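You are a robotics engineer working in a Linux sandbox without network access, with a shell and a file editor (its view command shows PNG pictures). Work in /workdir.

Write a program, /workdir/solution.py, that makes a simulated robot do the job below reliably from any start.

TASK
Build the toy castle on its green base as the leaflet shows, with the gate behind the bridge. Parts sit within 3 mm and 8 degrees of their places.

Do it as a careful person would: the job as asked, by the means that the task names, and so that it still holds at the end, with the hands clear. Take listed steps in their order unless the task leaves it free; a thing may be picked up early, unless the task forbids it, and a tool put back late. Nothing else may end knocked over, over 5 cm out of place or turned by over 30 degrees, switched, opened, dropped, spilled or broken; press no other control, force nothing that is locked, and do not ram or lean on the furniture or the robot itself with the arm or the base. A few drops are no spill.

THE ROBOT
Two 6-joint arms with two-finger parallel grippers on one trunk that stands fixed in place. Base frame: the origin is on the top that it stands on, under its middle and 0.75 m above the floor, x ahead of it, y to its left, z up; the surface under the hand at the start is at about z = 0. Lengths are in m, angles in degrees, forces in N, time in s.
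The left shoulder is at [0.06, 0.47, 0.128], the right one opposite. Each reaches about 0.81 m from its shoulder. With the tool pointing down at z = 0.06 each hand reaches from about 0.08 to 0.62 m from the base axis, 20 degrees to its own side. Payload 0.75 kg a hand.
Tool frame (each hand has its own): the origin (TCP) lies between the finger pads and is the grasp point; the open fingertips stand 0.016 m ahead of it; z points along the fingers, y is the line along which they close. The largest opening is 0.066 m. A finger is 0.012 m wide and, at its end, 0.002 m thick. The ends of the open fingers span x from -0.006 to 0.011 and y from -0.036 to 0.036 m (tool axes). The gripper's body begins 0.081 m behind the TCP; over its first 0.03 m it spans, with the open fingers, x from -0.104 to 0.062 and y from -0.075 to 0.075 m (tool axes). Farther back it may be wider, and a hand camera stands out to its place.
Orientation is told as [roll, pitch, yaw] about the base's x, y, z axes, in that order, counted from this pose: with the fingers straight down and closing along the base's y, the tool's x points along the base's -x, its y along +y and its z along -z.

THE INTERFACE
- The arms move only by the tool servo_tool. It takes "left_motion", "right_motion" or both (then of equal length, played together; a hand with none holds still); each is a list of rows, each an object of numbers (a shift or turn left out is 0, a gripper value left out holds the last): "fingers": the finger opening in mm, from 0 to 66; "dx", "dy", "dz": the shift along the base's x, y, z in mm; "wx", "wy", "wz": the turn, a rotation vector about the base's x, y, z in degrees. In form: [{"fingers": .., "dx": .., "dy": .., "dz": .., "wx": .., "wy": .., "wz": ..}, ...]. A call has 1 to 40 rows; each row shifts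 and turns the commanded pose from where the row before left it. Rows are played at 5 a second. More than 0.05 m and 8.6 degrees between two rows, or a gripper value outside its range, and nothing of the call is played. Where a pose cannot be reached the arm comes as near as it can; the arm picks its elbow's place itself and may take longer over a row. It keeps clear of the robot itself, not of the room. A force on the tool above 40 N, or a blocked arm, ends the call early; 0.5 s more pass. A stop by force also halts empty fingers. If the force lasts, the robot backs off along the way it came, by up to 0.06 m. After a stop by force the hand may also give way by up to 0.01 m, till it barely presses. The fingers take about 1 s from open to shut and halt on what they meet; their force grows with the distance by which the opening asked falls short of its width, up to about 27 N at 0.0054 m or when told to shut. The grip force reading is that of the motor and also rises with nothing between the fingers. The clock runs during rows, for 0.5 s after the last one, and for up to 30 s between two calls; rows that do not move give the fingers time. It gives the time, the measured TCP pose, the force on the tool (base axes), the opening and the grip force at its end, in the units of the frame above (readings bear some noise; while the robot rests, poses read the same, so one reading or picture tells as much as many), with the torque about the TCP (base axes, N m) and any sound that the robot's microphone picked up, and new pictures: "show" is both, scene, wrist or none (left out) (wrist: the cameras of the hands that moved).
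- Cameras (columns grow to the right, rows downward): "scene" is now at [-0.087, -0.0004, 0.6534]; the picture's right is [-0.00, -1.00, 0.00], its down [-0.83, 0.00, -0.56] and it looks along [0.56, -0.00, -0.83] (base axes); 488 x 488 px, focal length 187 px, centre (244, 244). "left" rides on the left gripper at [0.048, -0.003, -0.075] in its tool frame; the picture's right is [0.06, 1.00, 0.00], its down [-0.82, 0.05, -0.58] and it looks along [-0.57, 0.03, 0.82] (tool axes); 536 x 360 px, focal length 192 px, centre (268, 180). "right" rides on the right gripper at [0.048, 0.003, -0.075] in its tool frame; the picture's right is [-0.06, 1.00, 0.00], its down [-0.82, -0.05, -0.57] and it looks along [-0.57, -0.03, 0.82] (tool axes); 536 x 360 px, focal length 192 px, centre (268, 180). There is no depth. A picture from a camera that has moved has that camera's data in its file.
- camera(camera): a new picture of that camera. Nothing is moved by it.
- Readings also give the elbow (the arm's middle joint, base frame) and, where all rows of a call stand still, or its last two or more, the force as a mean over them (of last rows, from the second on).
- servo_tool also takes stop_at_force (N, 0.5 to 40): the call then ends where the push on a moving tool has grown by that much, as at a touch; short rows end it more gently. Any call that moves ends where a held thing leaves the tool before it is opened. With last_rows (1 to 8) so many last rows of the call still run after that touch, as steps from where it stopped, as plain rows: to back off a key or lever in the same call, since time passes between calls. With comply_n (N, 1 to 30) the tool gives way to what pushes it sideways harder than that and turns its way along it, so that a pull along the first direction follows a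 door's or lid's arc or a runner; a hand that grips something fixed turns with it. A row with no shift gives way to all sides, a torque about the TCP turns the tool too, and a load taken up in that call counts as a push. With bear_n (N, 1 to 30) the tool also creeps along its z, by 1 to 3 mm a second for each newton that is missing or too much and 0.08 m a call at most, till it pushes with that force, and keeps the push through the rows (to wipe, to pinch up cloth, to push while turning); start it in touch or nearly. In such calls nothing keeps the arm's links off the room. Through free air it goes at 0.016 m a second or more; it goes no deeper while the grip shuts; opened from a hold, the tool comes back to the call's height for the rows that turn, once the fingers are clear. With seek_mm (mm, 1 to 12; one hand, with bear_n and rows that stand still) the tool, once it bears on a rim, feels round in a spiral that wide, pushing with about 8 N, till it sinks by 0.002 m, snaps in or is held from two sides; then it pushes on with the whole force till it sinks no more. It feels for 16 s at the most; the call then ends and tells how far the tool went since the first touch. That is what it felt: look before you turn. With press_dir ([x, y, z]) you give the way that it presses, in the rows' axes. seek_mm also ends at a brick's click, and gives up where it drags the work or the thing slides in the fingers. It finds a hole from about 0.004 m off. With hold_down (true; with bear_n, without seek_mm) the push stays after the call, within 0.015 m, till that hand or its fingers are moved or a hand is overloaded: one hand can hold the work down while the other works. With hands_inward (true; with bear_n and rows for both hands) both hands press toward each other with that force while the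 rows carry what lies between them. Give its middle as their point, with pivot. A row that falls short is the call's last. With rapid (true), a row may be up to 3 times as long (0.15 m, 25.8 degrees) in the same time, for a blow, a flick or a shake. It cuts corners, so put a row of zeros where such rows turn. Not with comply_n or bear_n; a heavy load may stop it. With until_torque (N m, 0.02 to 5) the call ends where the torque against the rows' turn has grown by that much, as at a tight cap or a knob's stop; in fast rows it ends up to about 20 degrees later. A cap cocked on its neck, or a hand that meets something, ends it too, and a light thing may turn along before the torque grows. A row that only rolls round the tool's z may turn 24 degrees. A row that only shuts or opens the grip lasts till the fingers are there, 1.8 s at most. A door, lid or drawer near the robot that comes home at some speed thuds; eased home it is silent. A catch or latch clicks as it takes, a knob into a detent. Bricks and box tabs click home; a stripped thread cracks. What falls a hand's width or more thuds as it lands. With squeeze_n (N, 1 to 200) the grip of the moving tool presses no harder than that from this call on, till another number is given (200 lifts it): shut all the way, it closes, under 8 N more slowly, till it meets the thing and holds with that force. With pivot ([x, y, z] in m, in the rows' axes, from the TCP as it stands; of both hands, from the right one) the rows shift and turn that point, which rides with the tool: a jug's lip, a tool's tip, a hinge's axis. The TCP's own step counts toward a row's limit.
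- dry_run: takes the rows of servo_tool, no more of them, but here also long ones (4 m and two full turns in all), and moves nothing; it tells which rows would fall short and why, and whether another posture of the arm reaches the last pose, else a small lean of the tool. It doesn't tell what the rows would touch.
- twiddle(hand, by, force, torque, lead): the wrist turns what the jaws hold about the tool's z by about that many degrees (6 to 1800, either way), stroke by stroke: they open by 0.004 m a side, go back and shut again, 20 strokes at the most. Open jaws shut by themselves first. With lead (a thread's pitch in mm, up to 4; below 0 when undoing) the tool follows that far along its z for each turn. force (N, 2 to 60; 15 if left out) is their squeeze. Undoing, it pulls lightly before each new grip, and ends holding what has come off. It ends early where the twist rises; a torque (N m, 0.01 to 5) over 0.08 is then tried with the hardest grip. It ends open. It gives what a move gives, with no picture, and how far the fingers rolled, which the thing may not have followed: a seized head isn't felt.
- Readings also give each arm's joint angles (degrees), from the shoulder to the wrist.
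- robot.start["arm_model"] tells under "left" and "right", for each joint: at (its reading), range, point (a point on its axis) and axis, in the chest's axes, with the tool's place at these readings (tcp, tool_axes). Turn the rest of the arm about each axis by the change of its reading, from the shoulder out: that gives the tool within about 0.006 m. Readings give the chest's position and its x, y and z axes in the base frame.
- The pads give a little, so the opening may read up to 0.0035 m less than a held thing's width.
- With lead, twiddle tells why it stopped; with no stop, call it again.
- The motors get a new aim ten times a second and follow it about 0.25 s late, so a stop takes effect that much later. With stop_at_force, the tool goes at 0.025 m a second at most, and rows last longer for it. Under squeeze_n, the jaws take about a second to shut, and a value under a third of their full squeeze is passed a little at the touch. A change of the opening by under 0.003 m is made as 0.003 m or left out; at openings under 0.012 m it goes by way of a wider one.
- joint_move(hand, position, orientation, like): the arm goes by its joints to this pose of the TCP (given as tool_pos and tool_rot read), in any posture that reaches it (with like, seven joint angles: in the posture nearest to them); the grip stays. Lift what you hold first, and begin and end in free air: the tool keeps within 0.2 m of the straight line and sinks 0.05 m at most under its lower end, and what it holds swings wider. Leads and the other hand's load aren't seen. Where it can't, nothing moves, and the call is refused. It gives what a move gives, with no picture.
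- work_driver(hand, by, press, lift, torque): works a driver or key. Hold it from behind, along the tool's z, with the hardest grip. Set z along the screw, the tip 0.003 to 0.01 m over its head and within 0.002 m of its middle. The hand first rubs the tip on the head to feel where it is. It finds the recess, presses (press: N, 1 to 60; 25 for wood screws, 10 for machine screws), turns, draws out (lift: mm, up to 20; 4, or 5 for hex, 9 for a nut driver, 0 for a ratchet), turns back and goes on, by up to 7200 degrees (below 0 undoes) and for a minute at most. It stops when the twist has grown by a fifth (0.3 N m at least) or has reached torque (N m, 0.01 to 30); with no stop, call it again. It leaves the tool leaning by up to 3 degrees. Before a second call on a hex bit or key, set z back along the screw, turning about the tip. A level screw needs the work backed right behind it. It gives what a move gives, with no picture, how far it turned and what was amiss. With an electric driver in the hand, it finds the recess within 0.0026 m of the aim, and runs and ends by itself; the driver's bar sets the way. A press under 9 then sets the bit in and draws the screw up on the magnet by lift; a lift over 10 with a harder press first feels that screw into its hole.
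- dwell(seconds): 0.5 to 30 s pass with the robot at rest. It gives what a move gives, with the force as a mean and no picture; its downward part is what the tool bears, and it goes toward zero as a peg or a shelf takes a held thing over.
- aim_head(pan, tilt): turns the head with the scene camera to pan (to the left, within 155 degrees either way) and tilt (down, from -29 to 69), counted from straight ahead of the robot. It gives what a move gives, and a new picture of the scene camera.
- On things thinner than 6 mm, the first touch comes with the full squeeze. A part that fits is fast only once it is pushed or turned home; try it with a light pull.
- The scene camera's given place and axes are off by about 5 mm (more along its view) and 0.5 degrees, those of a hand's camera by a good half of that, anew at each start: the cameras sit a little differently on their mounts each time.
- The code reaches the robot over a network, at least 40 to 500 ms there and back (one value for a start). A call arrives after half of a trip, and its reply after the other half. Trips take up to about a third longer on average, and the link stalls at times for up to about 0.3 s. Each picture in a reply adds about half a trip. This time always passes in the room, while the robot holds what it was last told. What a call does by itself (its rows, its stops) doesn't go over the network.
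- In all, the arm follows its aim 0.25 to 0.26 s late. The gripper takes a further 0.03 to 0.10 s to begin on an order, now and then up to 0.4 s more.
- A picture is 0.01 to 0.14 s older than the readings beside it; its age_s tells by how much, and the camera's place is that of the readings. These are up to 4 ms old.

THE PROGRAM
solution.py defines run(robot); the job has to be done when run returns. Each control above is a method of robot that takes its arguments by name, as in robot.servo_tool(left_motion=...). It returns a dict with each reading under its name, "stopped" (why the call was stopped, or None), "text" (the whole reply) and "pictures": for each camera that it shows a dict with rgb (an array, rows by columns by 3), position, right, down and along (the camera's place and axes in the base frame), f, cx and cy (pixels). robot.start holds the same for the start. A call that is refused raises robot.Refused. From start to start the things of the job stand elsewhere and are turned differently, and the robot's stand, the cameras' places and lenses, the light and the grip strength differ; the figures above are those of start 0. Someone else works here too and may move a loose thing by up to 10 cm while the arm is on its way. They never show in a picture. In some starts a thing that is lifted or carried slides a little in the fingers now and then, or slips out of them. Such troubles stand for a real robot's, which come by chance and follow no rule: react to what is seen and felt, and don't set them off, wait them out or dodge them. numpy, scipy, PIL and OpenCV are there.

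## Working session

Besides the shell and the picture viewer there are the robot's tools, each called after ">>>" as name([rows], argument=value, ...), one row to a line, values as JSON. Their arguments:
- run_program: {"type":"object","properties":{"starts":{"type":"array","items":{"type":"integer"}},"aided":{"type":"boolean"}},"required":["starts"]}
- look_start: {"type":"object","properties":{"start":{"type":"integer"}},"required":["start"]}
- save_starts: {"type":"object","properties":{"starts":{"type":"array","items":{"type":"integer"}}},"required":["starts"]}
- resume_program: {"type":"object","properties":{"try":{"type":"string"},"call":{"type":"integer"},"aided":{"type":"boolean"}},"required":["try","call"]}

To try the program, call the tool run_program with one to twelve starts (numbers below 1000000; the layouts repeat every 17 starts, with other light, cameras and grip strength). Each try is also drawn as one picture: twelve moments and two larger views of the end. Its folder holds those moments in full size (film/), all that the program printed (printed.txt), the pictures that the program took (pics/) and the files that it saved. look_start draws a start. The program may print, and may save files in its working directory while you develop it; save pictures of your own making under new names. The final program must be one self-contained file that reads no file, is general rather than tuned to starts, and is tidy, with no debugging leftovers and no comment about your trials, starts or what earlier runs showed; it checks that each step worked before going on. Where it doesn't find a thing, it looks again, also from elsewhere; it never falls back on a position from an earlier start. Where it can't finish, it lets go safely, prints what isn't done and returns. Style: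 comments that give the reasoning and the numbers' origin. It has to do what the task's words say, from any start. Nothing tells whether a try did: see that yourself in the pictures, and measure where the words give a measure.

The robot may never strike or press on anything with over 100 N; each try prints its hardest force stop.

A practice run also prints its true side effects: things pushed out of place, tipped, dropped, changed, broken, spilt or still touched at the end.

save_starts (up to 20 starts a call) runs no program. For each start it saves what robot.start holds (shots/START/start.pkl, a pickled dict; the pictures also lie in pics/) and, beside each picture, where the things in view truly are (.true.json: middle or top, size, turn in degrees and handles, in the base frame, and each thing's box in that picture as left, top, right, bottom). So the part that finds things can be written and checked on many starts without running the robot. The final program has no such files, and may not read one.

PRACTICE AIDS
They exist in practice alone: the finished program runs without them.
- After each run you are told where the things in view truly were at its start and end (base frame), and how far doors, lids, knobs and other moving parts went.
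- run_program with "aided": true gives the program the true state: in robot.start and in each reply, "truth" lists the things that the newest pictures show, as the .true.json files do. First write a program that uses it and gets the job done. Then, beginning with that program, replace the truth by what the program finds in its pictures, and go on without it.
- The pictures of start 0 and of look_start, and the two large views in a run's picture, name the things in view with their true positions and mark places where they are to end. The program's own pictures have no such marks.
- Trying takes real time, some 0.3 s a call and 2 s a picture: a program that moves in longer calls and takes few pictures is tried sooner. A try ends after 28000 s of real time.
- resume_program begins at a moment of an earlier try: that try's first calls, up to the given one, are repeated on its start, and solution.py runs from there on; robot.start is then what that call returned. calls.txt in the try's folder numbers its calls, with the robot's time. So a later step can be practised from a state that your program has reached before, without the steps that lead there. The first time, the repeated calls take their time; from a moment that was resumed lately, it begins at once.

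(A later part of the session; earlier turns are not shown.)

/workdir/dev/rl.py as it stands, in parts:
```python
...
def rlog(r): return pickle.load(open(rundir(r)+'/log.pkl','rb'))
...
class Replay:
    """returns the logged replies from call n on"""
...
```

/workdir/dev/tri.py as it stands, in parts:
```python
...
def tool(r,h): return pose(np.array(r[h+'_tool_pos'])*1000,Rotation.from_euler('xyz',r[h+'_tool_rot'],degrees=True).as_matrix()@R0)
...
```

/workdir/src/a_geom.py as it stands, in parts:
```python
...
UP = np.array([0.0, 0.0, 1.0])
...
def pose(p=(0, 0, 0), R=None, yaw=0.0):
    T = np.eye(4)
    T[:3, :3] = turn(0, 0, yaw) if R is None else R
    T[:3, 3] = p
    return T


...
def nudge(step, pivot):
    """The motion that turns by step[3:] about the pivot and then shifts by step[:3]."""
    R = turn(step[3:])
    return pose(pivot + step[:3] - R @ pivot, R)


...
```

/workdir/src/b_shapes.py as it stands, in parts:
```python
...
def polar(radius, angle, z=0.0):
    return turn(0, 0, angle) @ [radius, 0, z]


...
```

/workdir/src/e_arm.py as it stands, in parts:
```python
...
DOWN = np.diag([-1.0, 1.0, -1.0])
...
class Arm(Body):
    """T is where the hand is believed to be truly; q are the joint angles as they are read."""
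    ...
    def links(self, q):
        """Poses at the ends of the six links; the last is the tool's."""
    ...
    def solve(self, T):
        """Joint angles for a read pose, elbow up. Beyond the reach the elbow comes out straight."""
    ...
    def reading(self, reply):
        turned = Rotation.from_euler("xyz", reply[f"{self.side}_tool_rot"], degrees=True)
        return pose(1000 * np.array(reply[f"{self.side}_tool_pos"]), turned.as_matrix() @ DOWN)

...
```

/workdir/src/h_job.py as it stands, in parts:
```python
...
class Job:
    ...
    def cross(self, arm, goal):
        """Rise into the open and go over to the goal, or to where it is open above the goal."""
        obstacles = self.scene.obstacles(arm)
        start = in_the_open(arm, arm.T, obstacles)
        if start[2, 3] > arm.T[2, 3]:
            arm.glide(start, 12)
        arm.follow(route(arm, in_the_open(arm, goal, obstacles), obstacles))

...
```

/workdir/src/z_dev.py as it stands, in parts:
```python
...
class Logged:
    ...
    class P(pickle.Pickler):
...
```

View /workdir/runs/008_start0/film.png

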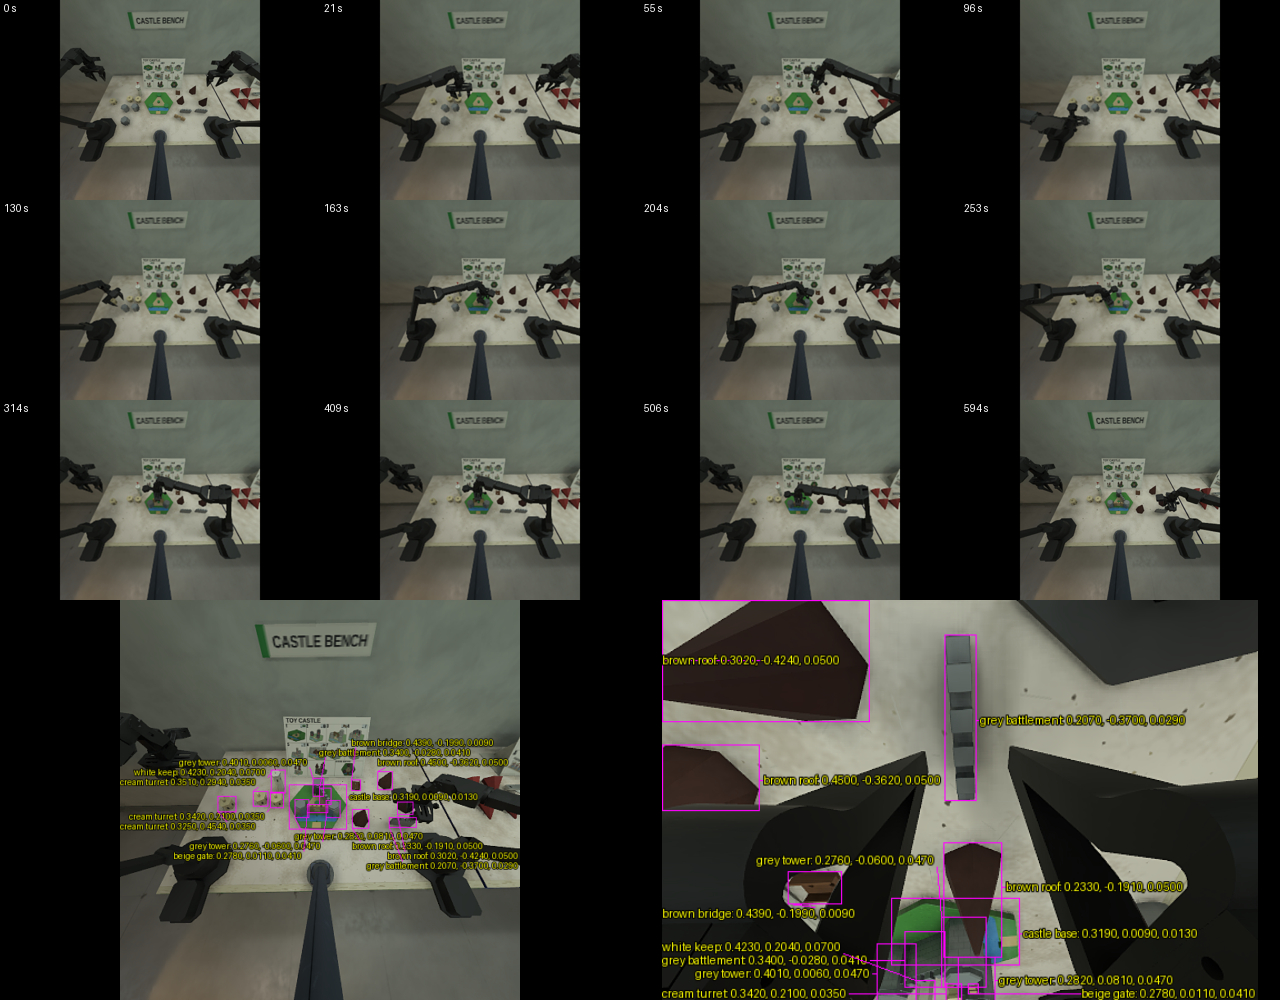

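```bash
cd /workdir; cat > dev/j1.py <<'EOF'
import sys; sys.path.insert(0,'/workdir/dev')
import os; os.environ['TRACE']='0'
from off import *
from rl import *
def records(r):
    """per motion call: side, command joints per row, measured joints after, time, reply"""
    L=rlog(r); R=Replay(r); arms={s:Arm.__new__(Arm) for s in ('left','right')}
    for s,a in arms.items():
        a.side=s; a.shoulder=np.array([60.,470*(1 if s=='left' else -1),128]); a.command=None
    out=[]
    for n,(name,kw,rep) in enumerate(L):
        if isinstance(rep,str): continue
        if name=='joint_move':
            a=arms[kw['hand']]; a.command=pose(1000*np.array(kw['position']),Rotation.from_euler('xyz',kw['orientation'],degrees=True).as_matrix()@DOWN)
            out.append((n,a.side,np.array([a.solve(a.command)]),a.solve(a.reading(rep)),rep,a))
        if name=='servo_tool':
            s='left' if 'left_motion' in kw else 'right'; a=arms[s]; qs=[]
            if a.command is None: continue
            for row in kw[s+'_motion']:
                a.command=nudge(np.array([row.get(k,0.) for k in ("dx","dy","dz","wx","wy","wz")]),a.command[:3,3])@a.command; qs.append(a.solve(a.command))
            out.append((n,s,np.array(qs),a.solve(a.reading(rep)),rep,a))
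            if rep['stopped']: a.command=a.reading(rep)
    return out
if __name__=='__main__':
    r,lo,hi=map(int,sys.argv[1:4]); prev={}
    for n,s,qs,q,rep,a in records(r):
        if lo<=n<=hi and s in prev:
            c0,q0=prev[s]
            print(n,s[0],len(qs),'peak',(qs[max(0,len(qs)-2)]-q0)[[0,1,2,4]],'end',(qs[-1]-q0)[[0,1,2,4]],'moved',(q-q0)[[0,1,2,4]],'err',(qs[-1]-q)[[0,1,2,4]],'F',rep[s+'_ft_force'])
        prev[s]=qs[-1],q
EOF
python dev/j1.py 8 94 156
```

```text
94 l 27 peak [-40.18  51.42 -77.72   9.13] end [-40.08  50.97 -78.07   9.31] moved [-40.1   51.68 -77.33   9.31] err [ 0.02 -0.71 -0.74  0.  ] F [-2.0, 3.9, -1.2]
96 l 5 peak [-0.16  0.77  0.75 -2.31] end [-0.06  0.32  0.4  -2.13] moved [-0.03  1.03  1.25 -2.35] err [-0.04 -0.71 -0.85  0.22] F [1.2, -2.5, 0.9]
97 l 4 peak [-0.18 -0.71 -1.28  0.61] end [-0.08 -0.71 -0.93  0.43] moved [-0.1   0.   -0.19  0.24] err [ 0.02 -0.71 -0.75  0.19] F [0.5, 1.0, -0.9]
99 l 4 peak [ 0.07 -1.32  0.04 -0.33] end [ 0.07 -0.87 -0.31 -0.15] moved [0.01 0.05 0.03 0.04] err [ 0.06 -0.93 -0.34 -0.19] F [2.1, -2.3, 1.1]
100 l 4 peak [ 0.2  -1.59  0.42 -0.75] end [ 0.1  -1.14  0.07 -0.57] moved [ 0.08 -0.06  0.72 -0.59] err [ 0.02 -1.08 -0.64  0.02] F [2.1, -3.7, 0.3]
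101 l 4 peak [-0.12 -1.69 -1.3   0.41] end [-0.02 -1.24 -0.95  0.23] moved [-0.02  0.01 -0.35  0.14] err [-0.   -1.24 -0.6   0.1 ] F [0.5, -0.2, -1.0]
102 l 4 peak [-0.02 -1.86 -0.21  0.35] end [-0.02 -1.41 -0.56  0.17] moved [ 0.04  0.04 -0.11  0.49] err [-0.06 -1.45 -0.44 -0.32] F [-2.6, 2.9, -2.1]
103 l 4 peak [-0.22 -2.1   0.06 -0.91] end [-0.12 -1.65 -0.29 -0.73] moved [-0.01 -0.09  0.05 -0.26] err [-0.12 -1.56 -0.33 -0.46] F [2.1, -2.1, -1.2]
105 l 7 peak [-0.18 -0.38  1.94 -3.26] end [-0.18 -0.83  1.59 -3.08] moved [-0.13 -0.03  2.32 -2.88] err [-0.06 -0.8  -0.73 -0.21] F [1.5, -1.7, 1.8]
106 l 5 peak [ 0.06 -2.22 -3.24  2.89] end [-0.04 -1.77 -2.89  2.71] moved [ 0.02 -0.06 -2.3   2.87] err [-0.06 -1.71 -0.58 -0.16] F [-1.7, 0.0, -2.6]
108 l 4 peak [ 0.56 -3.27  2.38 -2.89] end [ 0.46 -2.82  2.03 -2.71] moved [ 0.46 -1.13  2.62 -2.79] err [ 0.   -1.69 -0.59  0.09] F [5.3, -8.0, -1.5]
109 l 4 peak [ 0.17 -1.67 -0.6   0.51] end [ 0.07 -1.67 -0.6   0.33] moved [ 0.04 -0.08  0.12  0.04] err [ 0.03 -1.59 -0.72  0.29] F [2.1, -3.9, -2.0]
111 l 4 peak [ 0.06 -1.9  -0.58  0.4 ] end [ 0.06 -1.45 -0.93  0.58] moved [ 0.02 -0.08  0.03  0.27] err [ 0.05 -1.37 -0.96  0.31] F [2.9, -5.6, -0.8]
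112 l 4 peak [ 0.06 -0.7  -1.55  0.33] end [ 0.06 -1.15 -1.2   0.33] moved [ 0.09  0.03 -0.55  0.43] err [-0.02 -1.18 -0.65 -0.1 ] F [-0.3, 0.1, -1.0]
113 l 4 peak [-0.19 -0.53  0.01 -0.69] end [-0.09 -0.98 -0.34 -0.51] moved [ 0.04 -0.02  0.49 -0.48] err [-0.13 -0.96 -0.84 -0.03] F [-2.3, 3.9, -1.9]
114 l 4 peak [-0.33 -0.3  -1.37  0.23] end [-0.23 -0.75 -1.02  0.05] moved [-0.02  0.08 -0.45  0.3 ] err [-0.22 -0.83 -0.57 -0.26] F [0.6, -1.1, 0.4]
115 l 4 peak [-0.4  -0.25  0.05 -0.66] end [-0.3  -0.7  -0.3  -0.48] moved [-0.05 -0.03  0.32 -0.34] err [-0.25 -0.67 -0.61 -0.14] F [-0.1, 0.1, 0.7]
116 l 4 peak [-0.39 -0.05 -1.01  0.15] end [-0.29 -0.5  -0.66 -0.03] moved [ 0.03  0.09 -0.01 -0.09] err [-0.32 -0.6  -0.65  0.06] F [0.6, 0.9, -0.7]
117 l 4 peak [-0.49 -0.07 -1.04  0.44] end [-0.39 -0.52 -0.69  0.26] moved [-0.22  0.19 -0.11  0.36] err [-0.18 -0.71 -0.57 -0.1 ] F [-2.2, 2.5, -0.8]
118 l 4 peak [ 0.07 -1.27 -0.15 -0.44] end [-0.03 -0.82 -0.5  -0.26] moved [ 0.03 -0.1   0.76 -0.51] err [-0.06 -0.72 -1.26  0.25] F [-1.9, 2.6, -1.1]
120 l 6 peak [ 0.14  0.62  0.13 -1.98] end [ 0.04  0.17 -0.22 -1.8 ] moved [ 0.16  0.23  0.56 -1.45] err [-0.11 -0.06 -0.78 -0.36] F [-0.8, 2.4, 7.5]
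121 l 5 peak [-0.1  -1.56 -3.18  2.67] end [-0.1  -1.11 -2.83  2.49] moved [-0.03 -0.07 -1.69  2.11] err [-0.07 -1.05 -1.14  0.37] F [0.7, -1.2, -0.5]
123 l 4 peak [ 0.54 -2.49  1.72 -2.1 ] end [ 0.44 -2.04  1.37 -1.92] moved [ 0.43 -0.24  1.92 -1.91] err [ 0.01 -1.8  -0.55 -0.01] F [4.3, -8.5, -0.8]
124 l 4 peak [ 0.19 -3.    0.39 -0.57] end [ 0.09 -2.55  0.04 -0.39] moved [ 0.19 -0.69  0.61 -0.31] err [-0.1  -1.86 -0.57 -0.08] F [5.2, -7.9, -1.2]
126 l 4 peak [-0.3  -2.36 -0.23 -0.35] end [-0.2  -1.91 -0.58 -0.17] moved [-0.03 -0.24  0.23 -0.33] err [-0.17 -1.67 -0.81  0.15] F [4.2, -7.6, -0.5]
127 l 4 peak [-0.34 -1.02 -1.4   0.57] end [-0.24 -1.47 -1.05  0.39] moved [-0.08 -0.07  0.05  0.45] err [-0.17 -1.4  -1.09 -0.05] F [-1.8, 2.7, -3.0]
128 l 4 peak [-0.16 -0.69 -1.73 -0.44] end [-0.16 -1.14 -1.38 -0.26] moved [ 0.02  0.04 -0.43 -0.27] err [-0.18 -1.19 -0.95  0.02] F [1.2, -2.1, -0.7]
129 l 4 peak [-0.2  -0.52 -0.45  0.26] end [-0.2  -0.97 -0.8   0.08] moved [-0.   -0.01  0.1   0.01] err [-0.2  -0.96 -0.91  0.07] F [0.5, -0.4, -0.2]
130 l 4 peak [-0.21 -0.28 -0.51  0.31] end [-0.21 -0.73 -0.86  0.13] moved [ 0.02 -0.01 -0.05  0.51] err [-0.23 -0.72 -0.81 -0.38] F [-2.0, 2.7, -0.6]
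131 l 4 peak [-0.37 -0.03 -0.37 -1.01] end [-0.27 -0.48 -0.72 -0.83] moved [-0.23  0.21  0.06 -0.87] err [-0.04 -0.69 -0.78  0.04] F [1.2, -1.5, 1.7]
132 l 4 peak [ 0.25 -0.21 -0.4   0.64] end [ 0.15 -0.66 -0.75  0.46] moved [0.19 0.16 0.07 0.67] err [-0.04 -0.83 -0.82 -0.21] F [-2.7, 4.4, -2.0]
133 l 4 peak [-0.04 -1.41 -1.2  -0.64] end [-0.04 -0.96 -0.85 -0.46] moved [ 0.01  0.07 -0.15 -0.43] err [-0.05 -1.03 -0.7  -0.03] F [-1.9, 2.6, -2.0]
135 l 7 peak [-0.07  0.19  1.4  -2.37] end [-0.07 -0.26  1.05 -2.19] moved [ 0.04  0.02  1.45 -1.71] err [-0.11 -0.29 -0.41 -0.48] F [-0.9, 1.3, 6.6]
136 l 5 peak [-0.1  -1.86 -2.7   2.47] end [-0.1  -1.41 -2.35  2.29] moved [ 0.02 -0.01 -1.63  2.33] err [-0.11 -1.4  -0.72 -0.05] F [0.8, -0.5, -1.8]
138 l 4 peak [ 0.47 -2.86  1.97 -2.59] end [ 0.37 -2.41  1.62 -2.41] moved [ 0.37 -0.81  2.23 -2.46] err [-0.01 -1.6  -0.61  0.05] F [4.3, -6.2, -1.6]
139 l 4 peak [ 0.2  -2.26 -0.14  0.33] end [ 0.1  -1.81 -0.49  0.15] moved [ 0.07 -0.15  0.14  0.15] err [ 0.03 -1.66 -0.64 -0.  ] F [1.3, -4.0, -2.0]
140 l 4 peak [ 0.16 -2.17 -1.01 -0.24] end [ 0.06 -1.72 -0.66 -0.06] moved [ 0.05 -0.07 -0.2  -0.14] err [ 0.01 -1.65 -0.46  0.08] F [2.7, -5.3, -1.7]
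141 l 4 peak [-0.   -1.64  0.07  0.35] end [-0.   -1.64 -0.28  0.17] moved [-0.04 -0.07  0.29  0.18] err [ 0.03 -1.57 -0.57 -0.01] F [2.8, -5.6, -0.4]
142 l 4 peak [ 0.05 -1.05 -1.03 -0.28] end [ 0.05 -1.5  -0.68 -0.1 ] moved [ 0.03 -0.03 -0.04 -0.23] err [ 0.02 -1.47 -0.64  0.13] F [1.0, -2.1, -1.7]
143 l 4 peak [ 0.01 -0.92 -1.06  0.46] end [ 0.01 -1.37 -0.71  0.28] moved [ 0.1  -0.   -0.03  0.35] err [-0.09 -1.36 -0.68 -0.07] F [-0.9, 0.8, -1.3]
144 l 4 peak [-0.29 -0.81 -1.06 -0.46] end [-0.19 -1.26 -0.71 -0.28] moved [-0.04  0.01 -0.09 -0.23] err [-0.15 -1.27 -0.63 -0.06] F [1.5, -3.1, -0.8]
145 l 4 peak [-0.32 -0.73 -0.23 -0.04] end [-0.22 -1.18 -0.58 -0.04] moved [ 0.02 -0.07  0.08  0.26] err [-0.24 -1.11 -0.66 -0.3 ] F [-1.0, 2.2, -1.7]
146 l 4 peak [-0.42 -0.51 -1.04 -0.72] end [-0.32 -0.96 -0.69 -0.54] moved [-0.22  0.09 -0.23 -0.35] err [-0.11 -1.04 -0.47 -0.19] F [-0.8, 1.5, -1.3]
148 l 4 peak [ 0.11 -1.3  -0.14  0.08] end [ 0.01 -0.85 -0.49  0.08] moved [-0.01 -0.08  0.45  0.06] err [ 0.02 -0.77 -0.94  0.03] F [-2.5, 3.2, -0.5]
149 l 4 peak [ 0.25 -0.04 -1.75  0.42] end [ 0.15 -0.49 -1.4   0.24] moved [ 0.27  0.19 -0.7   0.53] err [-0.11 -0.68 -0.7  -0.29] F [0.0, -0.1, 0.3]
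150 l 4 peak [-0.35 -0.14 -0.11 -0.79] end [-0.25 -0.59 -0.46 -0.61] moved [-0.05  0.03  0.37 -0.49] err [-0.2  -0.62 -0.83 -0.11] F [-2.0, 4.7, -1.4]
151 l 4 peak [-0.39 -0.12 -1.32  0.24] end [-0.29 -0.57 -0.97  0.06] moved [-0.04  0.11 -0.12  0.18] err [-0.25 -0.68 -0.84 -0.12] F [-2.5, 4.4, -0.3]
153 l 4 peak [-0.41 -1.27 -0.38 -0.39] end [-0.31 -0.82 -0.73 -0.21] moved [-0.03  0.   -0.02 -0.08] err [-0.28 -0.82 -0.7  -0.13] F [1.9, -1.7, 0.1]
155 l 7 peak [-0.32  0.51  1.35 -2.6 ] end [-0.32  0.06  1.   -2.42] moved [-0.05  0.78  1.62 -2.18] err [-0.27 -0.73 -0.62 -0.24] F [-0.7, 1.0, 1.0]
```

```bash
cd /workdir; cat > dev/j2.py <<'EOF'
import sys; sys.path.insert(0,'/workdir/dev')
from j1 import *
def loads(a,q):
    E=a.links(q); rad=polar(1,q[0]); P=[T[:3,3] for T in E]
    wrist=P[2]; elbow=P[1]; tool=E[5][:3,2]
    return np.array([(elbow-a.shoulder)@rad/306,(wrist-elbow)@rad/300,tool@rad,tool@np.cross(UP,rad),E[5][:3,0]@rad])
def table(r):
    rows=[]; prev={}
    for n,s,qs,q,rep,a in records(r):
        if s in prev and len(qs)>=4 and not rep['stopped'] and abs(rep[s+'_ft_force'][2])<5:
            c0,q0=prev[s]; peak=qs[-2]; lead=np.sign(np.round(qs[-2]-qs[-1],3))
            for j in range(6):
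                if lead[j]*(q-q0)[j]>0.3: rows.append((n,s=='left',j,lead[j],peak[j]-q[j],(q-q0)[j],*loads(a,q),q[4]))
        prev[s]=qs[-1],q
    return np.array(rows,float)
if __name__=='__main__':
  for r in sys.argv[1:]:
    D=table(int(r))
    for j in range(6):
        for left in (1,0):
            for d in (1,-1):
                m=(D[:,2]==j)&(D[:,1]==left)&(D[:,3]==d); y=D[m,4]
                A=np.c_[np.ones(m.sum()),D[m][:,{0:[6],1:[6,7,8],2:[7,8],3:[9],4:[8],5:[]}[j]]]
                c=np.linalg.lstsq(A,y,rcond=None)[0]
                print('joint',j,'LR'[1-left],d,m.sum(),f'mean {y.mean():.2f} sd {y.std():.2f} res {(y-A@c).std():.2f}',c)
EOF
python dev/j2.py 8; python - <<'EOF'
import sys; sys.path.insert(0,'/workdir/dev')
from rl import *
L=rlog(8)
print({k:v for k,v in L[95][2]['pictures']['left'].items()})
print({k:v for k,v in L[94][2].items() if k not in('truth','text','pictures')})
print(L[94][2]['text'][:900])
EOF
```

```text
joint 0 L 1 14 mean 0.07 sd 0.12 res 0.11 [ 0.08 -0.06]
joint 0 L -1 12 mean -0.11 sd 0.13 res 0.13 [-0.1  -0.04]
joint 0 R 1 11 mean 0.09 sd 0.10 res 0.10 [0.08 0.04]
joint 0 R -1 8 mean -0.04 sd 0.25 res 0.25 [-0.04 -0.14]
joint 1 L 1 18 mean -0.06 sd 0.18 res 0.13 [ 0.34 -0.37 -0.34  0.17]
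joint 1 L -1 16 mean -1.32 sd 0.65 res 0.11 [-0.25 -1.48 -0.79  0.17]
joint 1 R 1 23 mean -0.09 sd 0.20 res 0.15 [ 0.42 -0.34 -0.53  1.3 ]
joint 1 R -1 14 mean -1.13 sd 0.46 res 0.11 [-1.09 -1.19  0.    1.83]
joint 2 L 1 29 mean -0.23 sd 0.22 res 0.16 [ 0.76 -0.9  -0.99]
joint 2 L -1 22 mean -1.00 sd 0.22 res 0.19 [ 0.91 -1.91 -0.4 ]
joint 2 R 1 60 mean -0.46 sd 0.25 res 0.19 [ 2.7  -2.78 -3.89]
joint 2 R -1 47 mean -1.11 sd 0.29 res 0.27 [ 0.9  -1.69 -2.83]
joint 3 L 1 24 mean 0.08 sd 0.21 res 0.15 [0.15 0.55]
joint 3 L -1 21 mean -0.25 sd 0.23 res 0.14 [-0.12  0.72]
joint 3 R 1 29 mean 0.07 sd 0.13 res 0.13 [0.08 0.26]
joint 3 R -1 26 mean -0.12 sd 0.11 res 0.11 [-0.13 -0.15]
joint 4 L 1 29 mean 0.07 sd 0.19 res 0.17 [ 0.17 -0.62]
joint 4 L -1 30 mean -0.22 sd 0.15 res 0.15 [-0.22 -0.04]
joint 4 R 1 56 mean 0.25 sd 0.19 res 0.19 [0.19 0.55]
joint 4 R -1 66 mean -0.05 sd 0.20 res 0.20 [-0.07  0.12]
joint 5 L 1 28 mean 0.03 sd 0.24 res 0.24 [0.03]
joint 5 L -1 29 mean -0.22 sd 0.19 res 0.19 [-0.22]
joint 5 R 1 45 mean -0.01 sd 0.15 res 0.15 [-0.01]
joint 5 R -1 43 mean -0.10 sd 0.15 res 0.15 [-0.1]
{'position': array([0.3082, 0.001 , 0.1534]), 'right': array([ 0.8898, -0.4543, -0.0436]), 'down': array([-0.2026, -0.4787,  0.8543]), 'along': array([-0.409 , -0.7513, -0.518 ]), 'f': 191.7, 'cx': 268.0, 'cy': 180.0, 'age_s': 0.1}
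{'stopped': None, 'time_s': 145.7, 'left_tool_pos': [0.2723, -0.0633, 0.1032], 'left_tool_rot': [-1.2, -23.8, -119.7], 'left_ft_force': [-2.0, 3.9, -1.2], 'left_wrist_torque': [-0.15, -0.05, 0.03], 'left_grip_width': 0.0511, 'left_gripper_force': 18.3, 'left_joint angles': [61.2, 38.6, 0.0, 59.0, 21.9, 71.9, -63.7], 'left_elbow': [0.173, 0.265, 0.325], 'right_tool_pos': [0.2443, -0.4218, 0.2692], 'right_tool_rot': [-2.5, -3.6, -4.8], 'right_ft_force': [0.7, -1.2, -0.1], 'right_wrist_torque': [0.01, 0.03, 0.0], 'right_grip_width': 0.0659, 'right_gripper_force': 0.1, 'right_joint angles': [18.5, -32.9, 0.0, 112.1, -3.7, 98.5, 22.8], 'right_elbow': [-0.047, -0.5061, 0.412], "left joints allow a turn about the tool's z of": [110.0, -240.0], 'chest position': [-0.0, -0.0001, 0.1281], 'chest axes': [[1.0, 0.0, 0.0], [0.0, 1.0, 0.0], [0.0, 0.0, 1.0]], 'head pan, tilt': [-0.2, 56.1]}
time_s: 145.7
left_tool_pos: [0.2723, -0.0633, 0.1032]
left_tool_rot: [-1.2, -23.8, -119.7]
left_ft_force: [-2.0, 3.9, -1.2]
left_wrist_torque: [-0.15, -0.05, 0.03]
left_grip_width: 0.0511
left_gripper_force: 18.3
left_joint angles: [61.2, 38.6, 0.0, 59.0, 21.9, 71.9, -63.7]
left_elbow: [0.173, 0.265, 0.325]
right_tool_pos: [0.2443, -0.4218, 0.2692]
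right_tool_rot: [-2.5, -3.6, -4.8]
right_ft_force: [0.7, -1.2, -0.1]
right_wrist_torque: [0.01, 0.03, 0.0]
right_grip_width: 0.0659
right_gripper_force: 0.1
right_joint angles: [18.5, -32.9, 0.0, 112.1, -3.7, 98.5, 22.8]
right_elbow: [-0.047, -0.5061, 0.412]
left joints allow a turn about the tool's z of: [110.0, -240.0]
chest position: [-0.0, -0.0001, 0.1281]
chest axes: [[1.0, 0.0, 0.0], [0.0, 1.0, 0.0], [0.0, 0.0, 1.0]]
head pan, tilt: [-0.2, 56.1]
```

```bash
cd /workdir; python - <<'EOF'
import sys; sys.path.insert(0,'/workdir/dev')
from j1 import *
R=records(8); prev={}
rows=[]
for n,s,qs,q,rep,a in R:
    told=np.array(rep[s+'_joint angles'])[[0,1,3,4,5,6]]
    if s in prev and len(qs)>=4:
        c0,q0,t0=prev[s]
        if 240<n<362 and s=='right' and len(qs)==4: print(n,'peak',(qs[-2]-q0)[3:],'end',(qs[-1]-q0)[3:],'moved',(q-q0)[3:],'told',told[3:],'pk',qs[-2][3:],'en',qs[-1][3:])
    prev[s]=qs[-1],q,told
EOF
```

```text
245 peak [ 0.15 -0.79  0.23] end [ 0.15 -0.61  0.11] moved [-0.   -0.88  0.49] told [ -2.8  81.  -16.9] pk [ -2.68  81.08 -17.11] en [ -2.68  81.26 -17.23]
246 peak [ 0.17  0.68 -0.87] end [ 0.17  0.5  -0.75] moved [ 0.24  0.26 -0.7 ] told [ -2.6  81.3 -17.6] pk [ -2.66  81.67 -17.72] en [ -2.66  81.49 -17.6 ]
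247 peak [-0.45  0.03  0.41] end [-0.3   0.21  0.29] moved [-0.09 -0.03  0.18] told [ -2.7  81.3 -17.4] pk [ -3.03  81.28 -17.15] en [ -2.88  81.46 -17.27]
248 peak [-0.51  0.22  0.38] end [-0.36  0.22  0.26] moved [-0.31  0.21  0.5 ] told [ -3.   81.5 -16.9] pk [ -3.17  81.45 -16.99] en [ -3.02  81.45 -17.11]
249 peak [ 0.28 -0.38 -0.71] end [ 0.13 -0.2  -0.59] moved [ 0.03 -0.32 -0.76] told [ -2.9  81.2 -17.7] pk [ -2.7   81.06 -17.58] en [ -2.85  81.24 -17.46]
250 peak [0.4  0.4  0.69] end [0.25 0.22 0.57] moved [0.39 0.21 0.44] told [ -2.6  81.4 -17.2] pk [ -2.56  81.52 -16.94] en [ -2.71  81.34 -17.06]
251 peak [-0.54 -0.29 -0.01] end [-0.39 -0.11  0.11] moved [-0.41 -0.52  0.27] told [ -3.   80.9 -16.9] pk [ -3.1   81.05 -17.21] en [ -2.95  81.23 -17.09]
252 peak [ 0.34  1.01 -0.57] end [ 0.19  0.83 -0.45] moved [-0.01  0.76 -0.43] told [ -3.   81.6 -17.4] pk [ -2.64  81.82 -17.5 ] en [ -2.79  81.64 -17.38]
253 peak [ 0.52 -0.45  0.23] end [ 0.37 -0.27  0.11] moved [ 0.36 -0.25  0.12] told [ -2.7  81.3 -17.2] pk [ -2.46  81.12 -17.13] en [ -2.61  81.3  -17.25]
255 peak [-0.3   0.78  0.05] end [-0.15  0.6   0.05] moved [-0.18  0.39 -0.01] told [ -2.9  81.8 -17.2] pk [ -2.93  82.11 -17.18] en [ -2.78  81.93 -17.18]
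256 peak [0.04 0.64 0.25] end [0.04 0.46 0.13] moved [0.1  0.43 0.3 ] told [ -2.7  82.2 -17. ] pk [ -2.76  82.35 -16.99] en [ -2.76  82.17 -17.11]
257 peak [-0.29 -0.35 -0.52] end [-0.14 -0.17 -0.4 ] moved [-0.24 -0.1  -0.38] told [ -2.9  82.  -17.4] pk [ -2.99  81.8  -17.46] en [ -2.84  81.98 -17.34]
258 peak [ 0.42 -0.33  0.25] end [ 0.27 -0.15  0.13] moved [ 0.22 -0.41  0.28] told [ -2.8  81.7 -17. ] pk [ -2.53  81.71 -17.07] en [ -2.68  81.89 -17.19]
259 peak [-0.16  0.78 -0.41] end [-0.01  0.6  -0.29] moved [-0.05  0.52 -0.34] told [ -2.8  82.2 -17.4] pk [ -2.89  82.4  -17.44] en [ -2.74  82.22 -17.32]
260 peak [ 0.04 -0.3   0.37] end [ 0.04 -0.12  0.25] moved [ 0.08 -0.03  0.41] told [ -2.7  82.2 -17.1] pk [ -2.74  81.85 -17.  ] en [ -2.74  82.03 -17.12]
261 peak [-0.27 -0.43 -0.48] end [-0.12 -0.25 -0.36] moved [-0.02 -0.47 -0.47] told [ -2.8  81.7 -17.5] pk [ -2.98  81.69 -17.44] en [ -2.83  81.87 -17.32]
262 peak [-0.32  0.71  0.5 ] end [-0.17  0.53  0.38] moved [-0.22  0.63  0.6 ] told [ -2.9  82.4 -16.9] pk [ -3.04  82.35 -16.94] en [ -2.89  82.17 -17.06]
264 peak [ 0.34 -1.24 -0.76] end [ 0.19 -1.06 -0.64] moved [ 0.01 -1.32 -0.43] told [ -2.9  81.  -17.3] pk [ -2.6   81.05 -17.59] en [ -2.75  81.23 -17.47]
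265 peak [ 0.47  0.81 -0.19] end [ 0.32  0.63 -0.19] moved [ 0.34  0.58 -0.14] told [ -2.6  81.6 -17.5] pk [ -2.46  81.78 -17.45] en [ -2.61  81.6  -17.45]
266 peak [-0.36 -0.35  0.24] end [-0.21 -0.17  0.12] moved [-0.12 -0.26 -0.08] told [ -2.8  81.3 -17.5] pk [ -2.95  81.2  -17.17] en [ -2.8   81.38 -17.29]
267 peak [-0.31  0.32  0.57] end [-0.16  0.14  0.45] moved [-0.33  0.24  0.71] told [ -3.   81.6 -16.9] pk [ -3.03  81.61 -16.93] en [ -2.88  81.43 -17.05]
268 peak [ 0.57 -0.47 -0.86] end [ 0.42 -0.29 -0.74] moved [ 0.57  0.01 -0.62] told [ -2.5  81.6 -17.4] pk [ -2.47  81.06 -17.63] en [ -2.62  81.24 -17.51]
269 peak [-0.61 -0.68  0.16] end [-0.46 -0.5   0.04] moved [-0.37 -0.71 -0.  ] told [ -2.9  80.9 -17.4] pk [ -3.09  80.86 -17.24] en [ -2.94  81.04 -17.36]
270 peak [0.12 0.89 0.31] end [-0.03  0.71  0.19] moved [-0.07  0.8   0.36] told [ -3.   81.7 -17.1] pk [ -2.73  81.72 -17.09] en [ -2.88  81.54 -17.21]
271 peak [ 0.33 -0.56 -0.5 ] end [ 0.18 -0.38 -0.38] moved [ 0.03 -0.3  -0.27] told [ -2.9  81.4 -17.3] pk [ -2.59  81.07 -17.54] en [ -2.74  81.25 -17.42]
273 peak [0.5  0.08 0.12] end [ 0.35 -0.1  -0.  ] moved [0.4  0.12 0.06] told [ -2.5  81.5 -17.3] pk [ -2.4   81.41 -17.19] en [ -2.55  81.23 -17.31]
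274 peak [-0.4  -0.54  0.12] end [-0.25 -0.36 -0.  ] moved [-0.15 -0.52 -0.08] told [ -2.7  81.  -17.3] pk [ -2.9   80.91 -17.13] en [ -2.75  81.09 -17.25]
275 peak [-0.31  0.71  0.32] end [-0.16  0.53  0.2 ] moved [-0.05  0.36  0.4 ] told [ -2.7  81.4 -17. ] pk [ -2.96  81.64 -17.  ] en [ -2.81  81.46 -17.12]
276 peak [-0.12  0.17 -0.59] end [-0.12  0.17 -0.47] moved [ 0.05 -0.05 -0.42] told [ -2.7  81.4 -17.4] pk [ -2.81  81.47 -17.51] en [ -2.81  81.47 -17.39]
277 peak [-0.38  0.46  0.21] end [-0.23  0.28  0.09] moved [-0.25  0.45  0.02] told [ -2.9  81.7 -17.4] pk [ -3.02  81.71 -17.13] en [ -2.87  81.53 -17.25]
278 peak [ 0.36 -0.74  0.33] end [ 0.21 -0.56  0.21] moved [ 0.2  -0.92  0.41] told [ -2.7  80.8 -16.9] pk [ -2.53  80.96 -17.  ] en [ -2.68  81.14 -17.12]
279 peak [-0.01  1.07 -0.6 ] end [-0.01  0.89 -0.48] moved [ 0.12  0.74 -0.44] told [ -2.5  81.5 -17.4] pk [ -2.7   81.85 -17.51] en [ -2.7   81.67 -17.39]
280 peak [-0.4  -0.23  0.25] end [-0.25 -0.05  0.13] moved [-0.15 -0.05  0.21] told [ -2.7  81.5 -17.2] pk [ -2.97  81.28 -17.11] en [ -2.82  81.46 -17.23]
288 peak [0.41 0.92 0.37] end [0.26 0.74 0.25] moved [0.4  0.79 0.31] told [ -2.4  82.1 -17.1] pk [ -2.38  82.26 -17.04] en [ -2.53  82.08 -17.16]
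289 peak [-0.41 -0.81 -0.37] end [-0.26 -0.63 -0.25] moved [-0.37 -0.55 -0.03] told [ -2.8  81.6 -17.2] pk [ -2.8   81.33 -17.47] en [ -2.65  81.51 -17.35]
290 peak [ 0.51 -0.29 -0.5 ] end [ 0.36 -0.11 -0.38] moved [ 0.51 -0.6  -0.4 ] told [ -2.3  81.  -17.6] pk [ -2.25  81.3  -17.64] en [ -2.4   81.48 -17.52]
291 peak [-0.58  1.23  0.38] end [-0.43  1.05  0.26] moved [-0.46  0.99  0.01] told [ -2.7  82.  -17.5] pk [ -2.82  82.22 -17.16] en [ -2.67  82.04 -17.28]
292 peak [ 0.39 -0.54  0.6 ] end [ 0.24 -0.36  0.48] moved [ 0.18 -0.69  0.55] told [ -2.5  81.3 -17.1] pk [ -2.32  81.44 -16.93] en [ -2.47  81.62 -17.05]
293 peak [ 0.07  0.77 -0.51] end [ 0.07  0.59 -0.39] moved [ 0.09  0.57 -0.45] told [ -2.4  81.9 -17.5] pk [ -2.45  82.07 -17.49] en [ -2.45  81.89 -17.37]
294 peak [-0.24 -0.45  0.32] end [-0.09 -0.27  0.2 ] moved [-0.06 -0.65  0.41] told [ -2.5  81.2 -17.1] pk [ -2.68  81.4  -17.11] en [ -2.53  81.58 -17.23]
295 peak [-0.06  0.91 -0.6 ] end [-0.06  0.73 -0.48] moved [ 0.09  0.36 -0.43] told [ -2.5  81.7 -17.4] pk [ -2.54  82.11 -17.62] en [ -2.54  81.93 -17.5 ]
297 peak [-0.5   0.86 -0.2 ] end [-0.35  0.68 -0.08] moved [-0.17  0.49 -0.17] told [ -2.6  82.1 -17.6] pk [ -2.9   82.42 -17.66] en [ -2.75  82.24 -17.54]
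298 peak [-0.37 -0.18  0.35] end [-0.22 -0.    0.23] moved [-0.07 -0.11  0.32] told [ -2.6  82.  -17.4] pk [ -2.94  81.87 -17.28] en [ -2.79  82.05 -17.4 ]
299 peak [ 0.02 -0.15 -0.4 ] end [-0.13  0.03 -0.28] moved [ 0.01  0.09 -0.11] told [ -2.6  82.  -17.5] pk [ -2.61  81.79 -17.71] en [ -2.76  81.97 -17.59]
300 peak [-0.12 -0.41 -0.36] end [-0.12 -0.23 -0.24] moved [-0.18 -0.19 -0.11] told [ -2.9  81.8 -17.5] pk [ -2.75  81.62 -17.78] en [ -2.75  81.8  -17.66]
301 peak [ 0.4  -0.01  0.01] end [ 0.25 -0.01 -0.11] moved [ 0.37 -0.14 -0.22] told [ -2.5  81.7 -17.8] pk [ -2.4   81.83 -17.51] en [ -2.55  81.83 -17.63]
302 peak [-0.45  0.47  0.48] end [-0.3   0.29  0.36] moved [-0.18 -0.26  0.16] told [ -2.6  81.5 -17.6] pk [ -2.88  82.17 -17.26] en [ -2.73  81.99 -17.38]
303 peak [-0.12  1.15  0.42] end [-0.12  0.97  0.3 ] moved [ 0.    0.75 -0.02] told [ -2.6  82.2 -17.6] pk [ -2.73  82.59 -17.17] en [ -2.73  82.41 -17.29]
304 peak [-0.13 -0.29  0.54] end [-0.13 -0.11  0.42] moved [-0.01 -0.36  0.65] told [ -2.6  81.9 -17. ] pk [ -2.74  81.9  -17.06] en [ -2.74  82.08 -17.18]
310 peak [-0.53 -1.19  0.41] end [-0.38 -1.01  0.29] moved [-0.22 -1.26  0.22] told [ -2.8  81.4 -17.5] pk [ -3.12  81.37 -17.28] en [ -2.97  81.55 -17.4 ]
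311 peak [-0.18  0.56  0.28] end [-0.18  0.38  0.16] moved [-0.06  0.39  0.34] told [ -2.9  81.8 -17.2] pk [ -2.99  81.87 -17.19] en [ -2.99  81.69 -17.31]
312 peak [ 0.07 -0.43 -0.55] end [-0.08 -0.25 -0.43] moved [ 0.25 -0.59 -0.57] told [ -2.6  81.2 -17.7] pk [ -2.8   81.26 -17.68] en [ -2.95  81.44 -17.56]
313 peak [-0.68  0.85  0.58] end [-0.53  0.67  0.46] moved [-0.32  0.61  0.32] told [ -3.   81.8 -17.4] pk [ -3.31  81.95 -17.13] en [ -3.16  81.77 -17.25]
314 peak [ 0.05 -0.38  0.13] end [-0.1  -0.2   0.13] moved [ 0.02 -0.05  0.09] told [ -3.   81.7 -17.4] pk [ -2.9   81.33 -17.25] en [ -3.05  81.51 -17.25]
315 peak [ 0.12 -0.54 -0.16] end [-0.03 -0.36 -0.04] moved [ 0.14 -0.68 -0.12] told [ -2.8  81.  -17.5] pk [ -2.8   81.11 -17.46] en [ -2.95  81.29 -17.34]
316 peak [-0.36  0.96  0.23] end [-0.21  0.78  0.11] moved [-0.04  0.6  -0.14] told [ -2.9  81.6 -17.6] pk [ -3.15  81.94 -17.19] en [ -3.    81.76 -17.31]
317 peak [-0.17 -0.14  0.55] end [-0.17  0.04  0.43] moved [-0.08  0.21  0.42] told [ -2.9  81.8 -17.2] pk [ -3.    81.44 -17.02] en [ -3.    81.62 -17.14]
318 peak [ 0.14 -0.7  -0.37] end [-0.01 -0.52 -0.25] moved [-0.   -0.5  -0.27] told [ -2.9  81.3 -17.4] pk [ -2.77  81.09 -17.51] en [ -2.92  81.27 -17.39]
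320 peak [0.43 0.97 0.15] end [0.28 0.79 0.03] moved [0.54 0.59 0.05] told [ -2.5  82.  -17.3] pk [ -2.49  82.25 -17.26] en [ -2.64  82.07 -17.38]
321 peak [-0.66  0.59 -0.19] end [-0.51  0.41 -0.07] moved [-0.44  0.54  0.03] told [ -2.9  82.5 -17.4] pk [ -3.04  82.47 -17.54] en [ -2.89  82.29 -17.42]
322 peak [ 0.28 -0.63 -0.29] end [ 0.13 -0.45 -0.17] moved [ 0.24 -0.46 -0.16] told [ -2.6  82.  -17.5] pk [ -2.54  81.78 -17.61] en [ -2.69  81.96 -17.49]
323 peak [-0.3   0.33  0.2 ] end [-0.15  0.15  0.08] moved [-0.05 -0.04 -0.12] told [ -2.6  82.  -17.6] pk [ -2.89  82.28 -17.29] en [ -2.74  82.1  -17.41]
324 peak [-0.1   0.55  0.52] end [-0.1   0.37  0.4 ] moved [-0.09  0.37  0.51] told [ -2.8  82.4 -17.1] pk [ -2.73  82.46 -17.08] en [ -2.73  82.28 -17.2 ]
325 peak [ 0.23 -0.38 -0.53] end [ 0.08 -0.2  -0.41] moved [ 0.01 -0.32 -0.39] told [ -2.7  81.9 -17.6] pk [ -2.49  81.91 -17.62] en [ -2.64  82.09 -17.5 ]
326 peak [0.3  0.42 0.19] end [0.15 0.24 0.07] moved [ 0.25 -0.3   0.01] told [ -2.4  81.7 -17.6] pk [ -2.41  82.39 -17.29] en [ -2.56  82.21 -17.41]
327 peak [-0.42  1.13  0.25] end [-0.27  0.95  0.13] moved [-0.29  0.88  0.38] told [ -2.8  82.5 -17.1] pk [ -2.88  82.81 -17.22] en [ -2.73  82.63 -17.34]
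329 peak [ 0.21 -1.19 -0.67] end [ 0.06 -1.01 -0.55] moved [ 0.16 -1.49 -0.63] told [ -2.6  81.2 -17.8] pk [ -2.54  81.36 -17.77] en [ -2.69  81.54 -17.65]
330 peak [-0.37  1.06  0.52] end [-0.22  0.88  0.4 ] moved [-0.35  0.32  0.57] told [ -2.9  81.5 -17.2] pk [ -2.97  82.13 -17.21] en [ -2.82  81.95 -17.33]
331 peak [ 0.5   0.82 -0.54] end [ 0.35  0.64 -0.42] moved [ 0.23  0.13 -0.33] told [ -2.7  81.6 -17.5] pk [ -2.44  82.21 -17.7 ] en [ -2.59  82.03 -17.58]
338 peak [-0.29 -0.08  0.04] end [-0.14  0.1  -0.08] moved [-0.2  -0.07  0.14] told [ -2.9  82.1 -17.3] pk [ -2.95  82.07 -17.38] en [ -2.8   82.25 -17.5 ]
339 peak [ 0.05 -0.18 -0.41] end [ 0.05 -0.   -0.29] moved [ 0.   -0.05 -0.  ] told [ -2.9  82.  -17.3] pk [ -2.82  81.89 -17.7 ] en [ -2.82  82.07 -17.58]
340 peak [ 0.03 -0.25 -0.48] end [ 0.03 -0.07 -0.36] moved [ 0.12 -0.29 -0.24] told [ -2.8  81.8 -17.6] pk [ -2.83  81.77 -17.77] en [ -2.83  81.95 -17.65]
341 peak [-0.39  0.56  0.17] end [-0.24  0.38  0.05] moved [-0.46  0.36  0.22] told [ -3.2  82.1 -17.4] pk [ -3.12  82.3  -17.36] en [ -2.97  82.12 -17.48]
342 peak [ 0.7  -0.36 -0.34] end [ 0.55 -0.18 -0.22] moved [ 0.34 -0.44  0.01] told [ -2.8  81.7 -17.4] pk [ -2.5   81.74 -17.65] en [ -2.65  81.92 -17.53]
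343 peak [ 0.19  0.68 -0.41] end [ 0.19  0.5  -0.29] moved [ 0.13  0.14 -0.28] told [ -2.8  81.9 -17.6] pk [ -2.67  82.34 -17.71] en [ -2.67  82.16 -17.59]
344 peak [-0.23  0.64  0.33] end [-0.08  0.46  0.21] moved [-0.12 -0.   -0.03] told [ -2.9  82.  -17.6] pk [ -2.96  82.44 -17.25] en [ -2.81  82.26 -17.37]
345 peak [0.02 0.74 0.62] end [0.02 0.56 0.5 ] moved [0.13 0.6  0.63] told [ -2.8  82.4 -17. ] pk [ -2.84  82.55 -16.99] en [ -2.84  82.37 -17.11]
346 peak [-0.41 -0.7  -0.62] end [-0.26 -0.52 -0.5 ] moved [-0.26 -0.72 -0.66] told [ -3.   81.7 -17.7] pk [ -3.14  81.69 -17.61] en [ -2.99  81.87 -17.49]
348 peak [0.4  0.44 0.47] end [0.25 0.26 0.35] moved [0.45 0.09 0.3 ] told [ -2.5  81.7 -17.4] pk [ -2.58  82.12 -17.18] en [ -2.73  81.94 -17.3 ]
349 peak [-0.53  0.15 -0.19] end [-0.38  0.15 -0.07] moved [-0.39 -0.28 -0.21] told [ -2.9  81.6 -17.6] pk [ -3.06  81.92 -17.53] en [ -2.91  81.92 -17.41]
350 peak [0.37 0.88 0.37] end [0.22 0.7  0.25] moved [0.18 0.85 0.09] told [ -2.7  82.3 -17.5] pk [ -2.56  82.36 -17.18] en [ -2.71  82.18 -17.3 ]
351 peak [ 0.22 -0.91  0.18] end [ 0.07 -0.73  0.18] moved [ 0.02 -0.51  0.42] told [ -2.7  81.8 -17.1] pk [ -2.53  81.42 -17.29] en [ -2.68  81.6  -17.29]
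352 peak [ 0.06 -0.47 -0.77] end [ 0.06 -0.29 -0.65] moved [ 0.06 -0.61 -0.57] told [ -2.7  81.3 -17.6] pk [ -2.67  81.35 -17.81] en [ -2.67  81.53 -17.69]
353 peak [-0.19  1.03  0.2 ] end [-0.04  0.85  0.08] moved [0.03 0.79 0.02] told [ -2.6  82.  -17.6] pk [ -2.86  82.24 -17.41] en [ -2.71  82.06 -17.53]
354 peak [-0.31 -0.37  0.32] end [-0.16 -0.19  0.2 ] moved [-0.06 -0.57  0.23] told [ -2.8  81.5 -17.4] pk [ -2.95  81.63 -17.27] en [ -2.8   81.81 -17.39]
355 peak [-0.12  0.87 -0.24] end [-0.12  0.69 -0.12] moved [-0.02  0.45 -0.02] told [ -2.8  82.  -17.4] pk [ -2.82  82.3  -17.61] en [ -2.82  82.12 -17.49]
357 peak [-0.42 -0.21  0.1 ] end [-0.27 -0.03 -0.02] moved [-0.29 -0.01  0.06] told [ -3.   82.  -17.4] pk [ -3.15  81.66 -17.28] en [ -3.    81.84 -17.4 ]
358 peak [ 0.29 -0.48 -0.05] end [ 0.14 -0.3  -0.05] moved [ 0.32 -0.35 -0.05] told [ -2.8  81.6 -17.4] pk [ -2.73  81.38 -17.38] en [ -2.88  81.56 -17.38]
359 peak [-0.54  0.31  0.2 ] end [-0.39  0.13  0.08] moved [-0.28  0.34  0.03] told [ -3.   81.8 -17.4] pk [ -3.24  81.82 -17.18] en [ -3.09  81.64 -17.3 ]
360 peak [ 0.12 -0.64  0.22] end [-0.03 -0.46  0.1 ] moved [ 0.06 -0.43  0.  ] told [ -3.   81.4 -17.4] pk [ -2.86  81.2  -17.13] en [ -3.01  81.38 -17.25]
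361 peak [-0.07  0.32  0.26] end [-0.07  0.14  0.14] moved [-0.04  0.04  0.08] told [ -3.   81.5 -17.3] pk [ -2.99  81.74 -17.09] en [ -2.99  81.56 -17.21]
```

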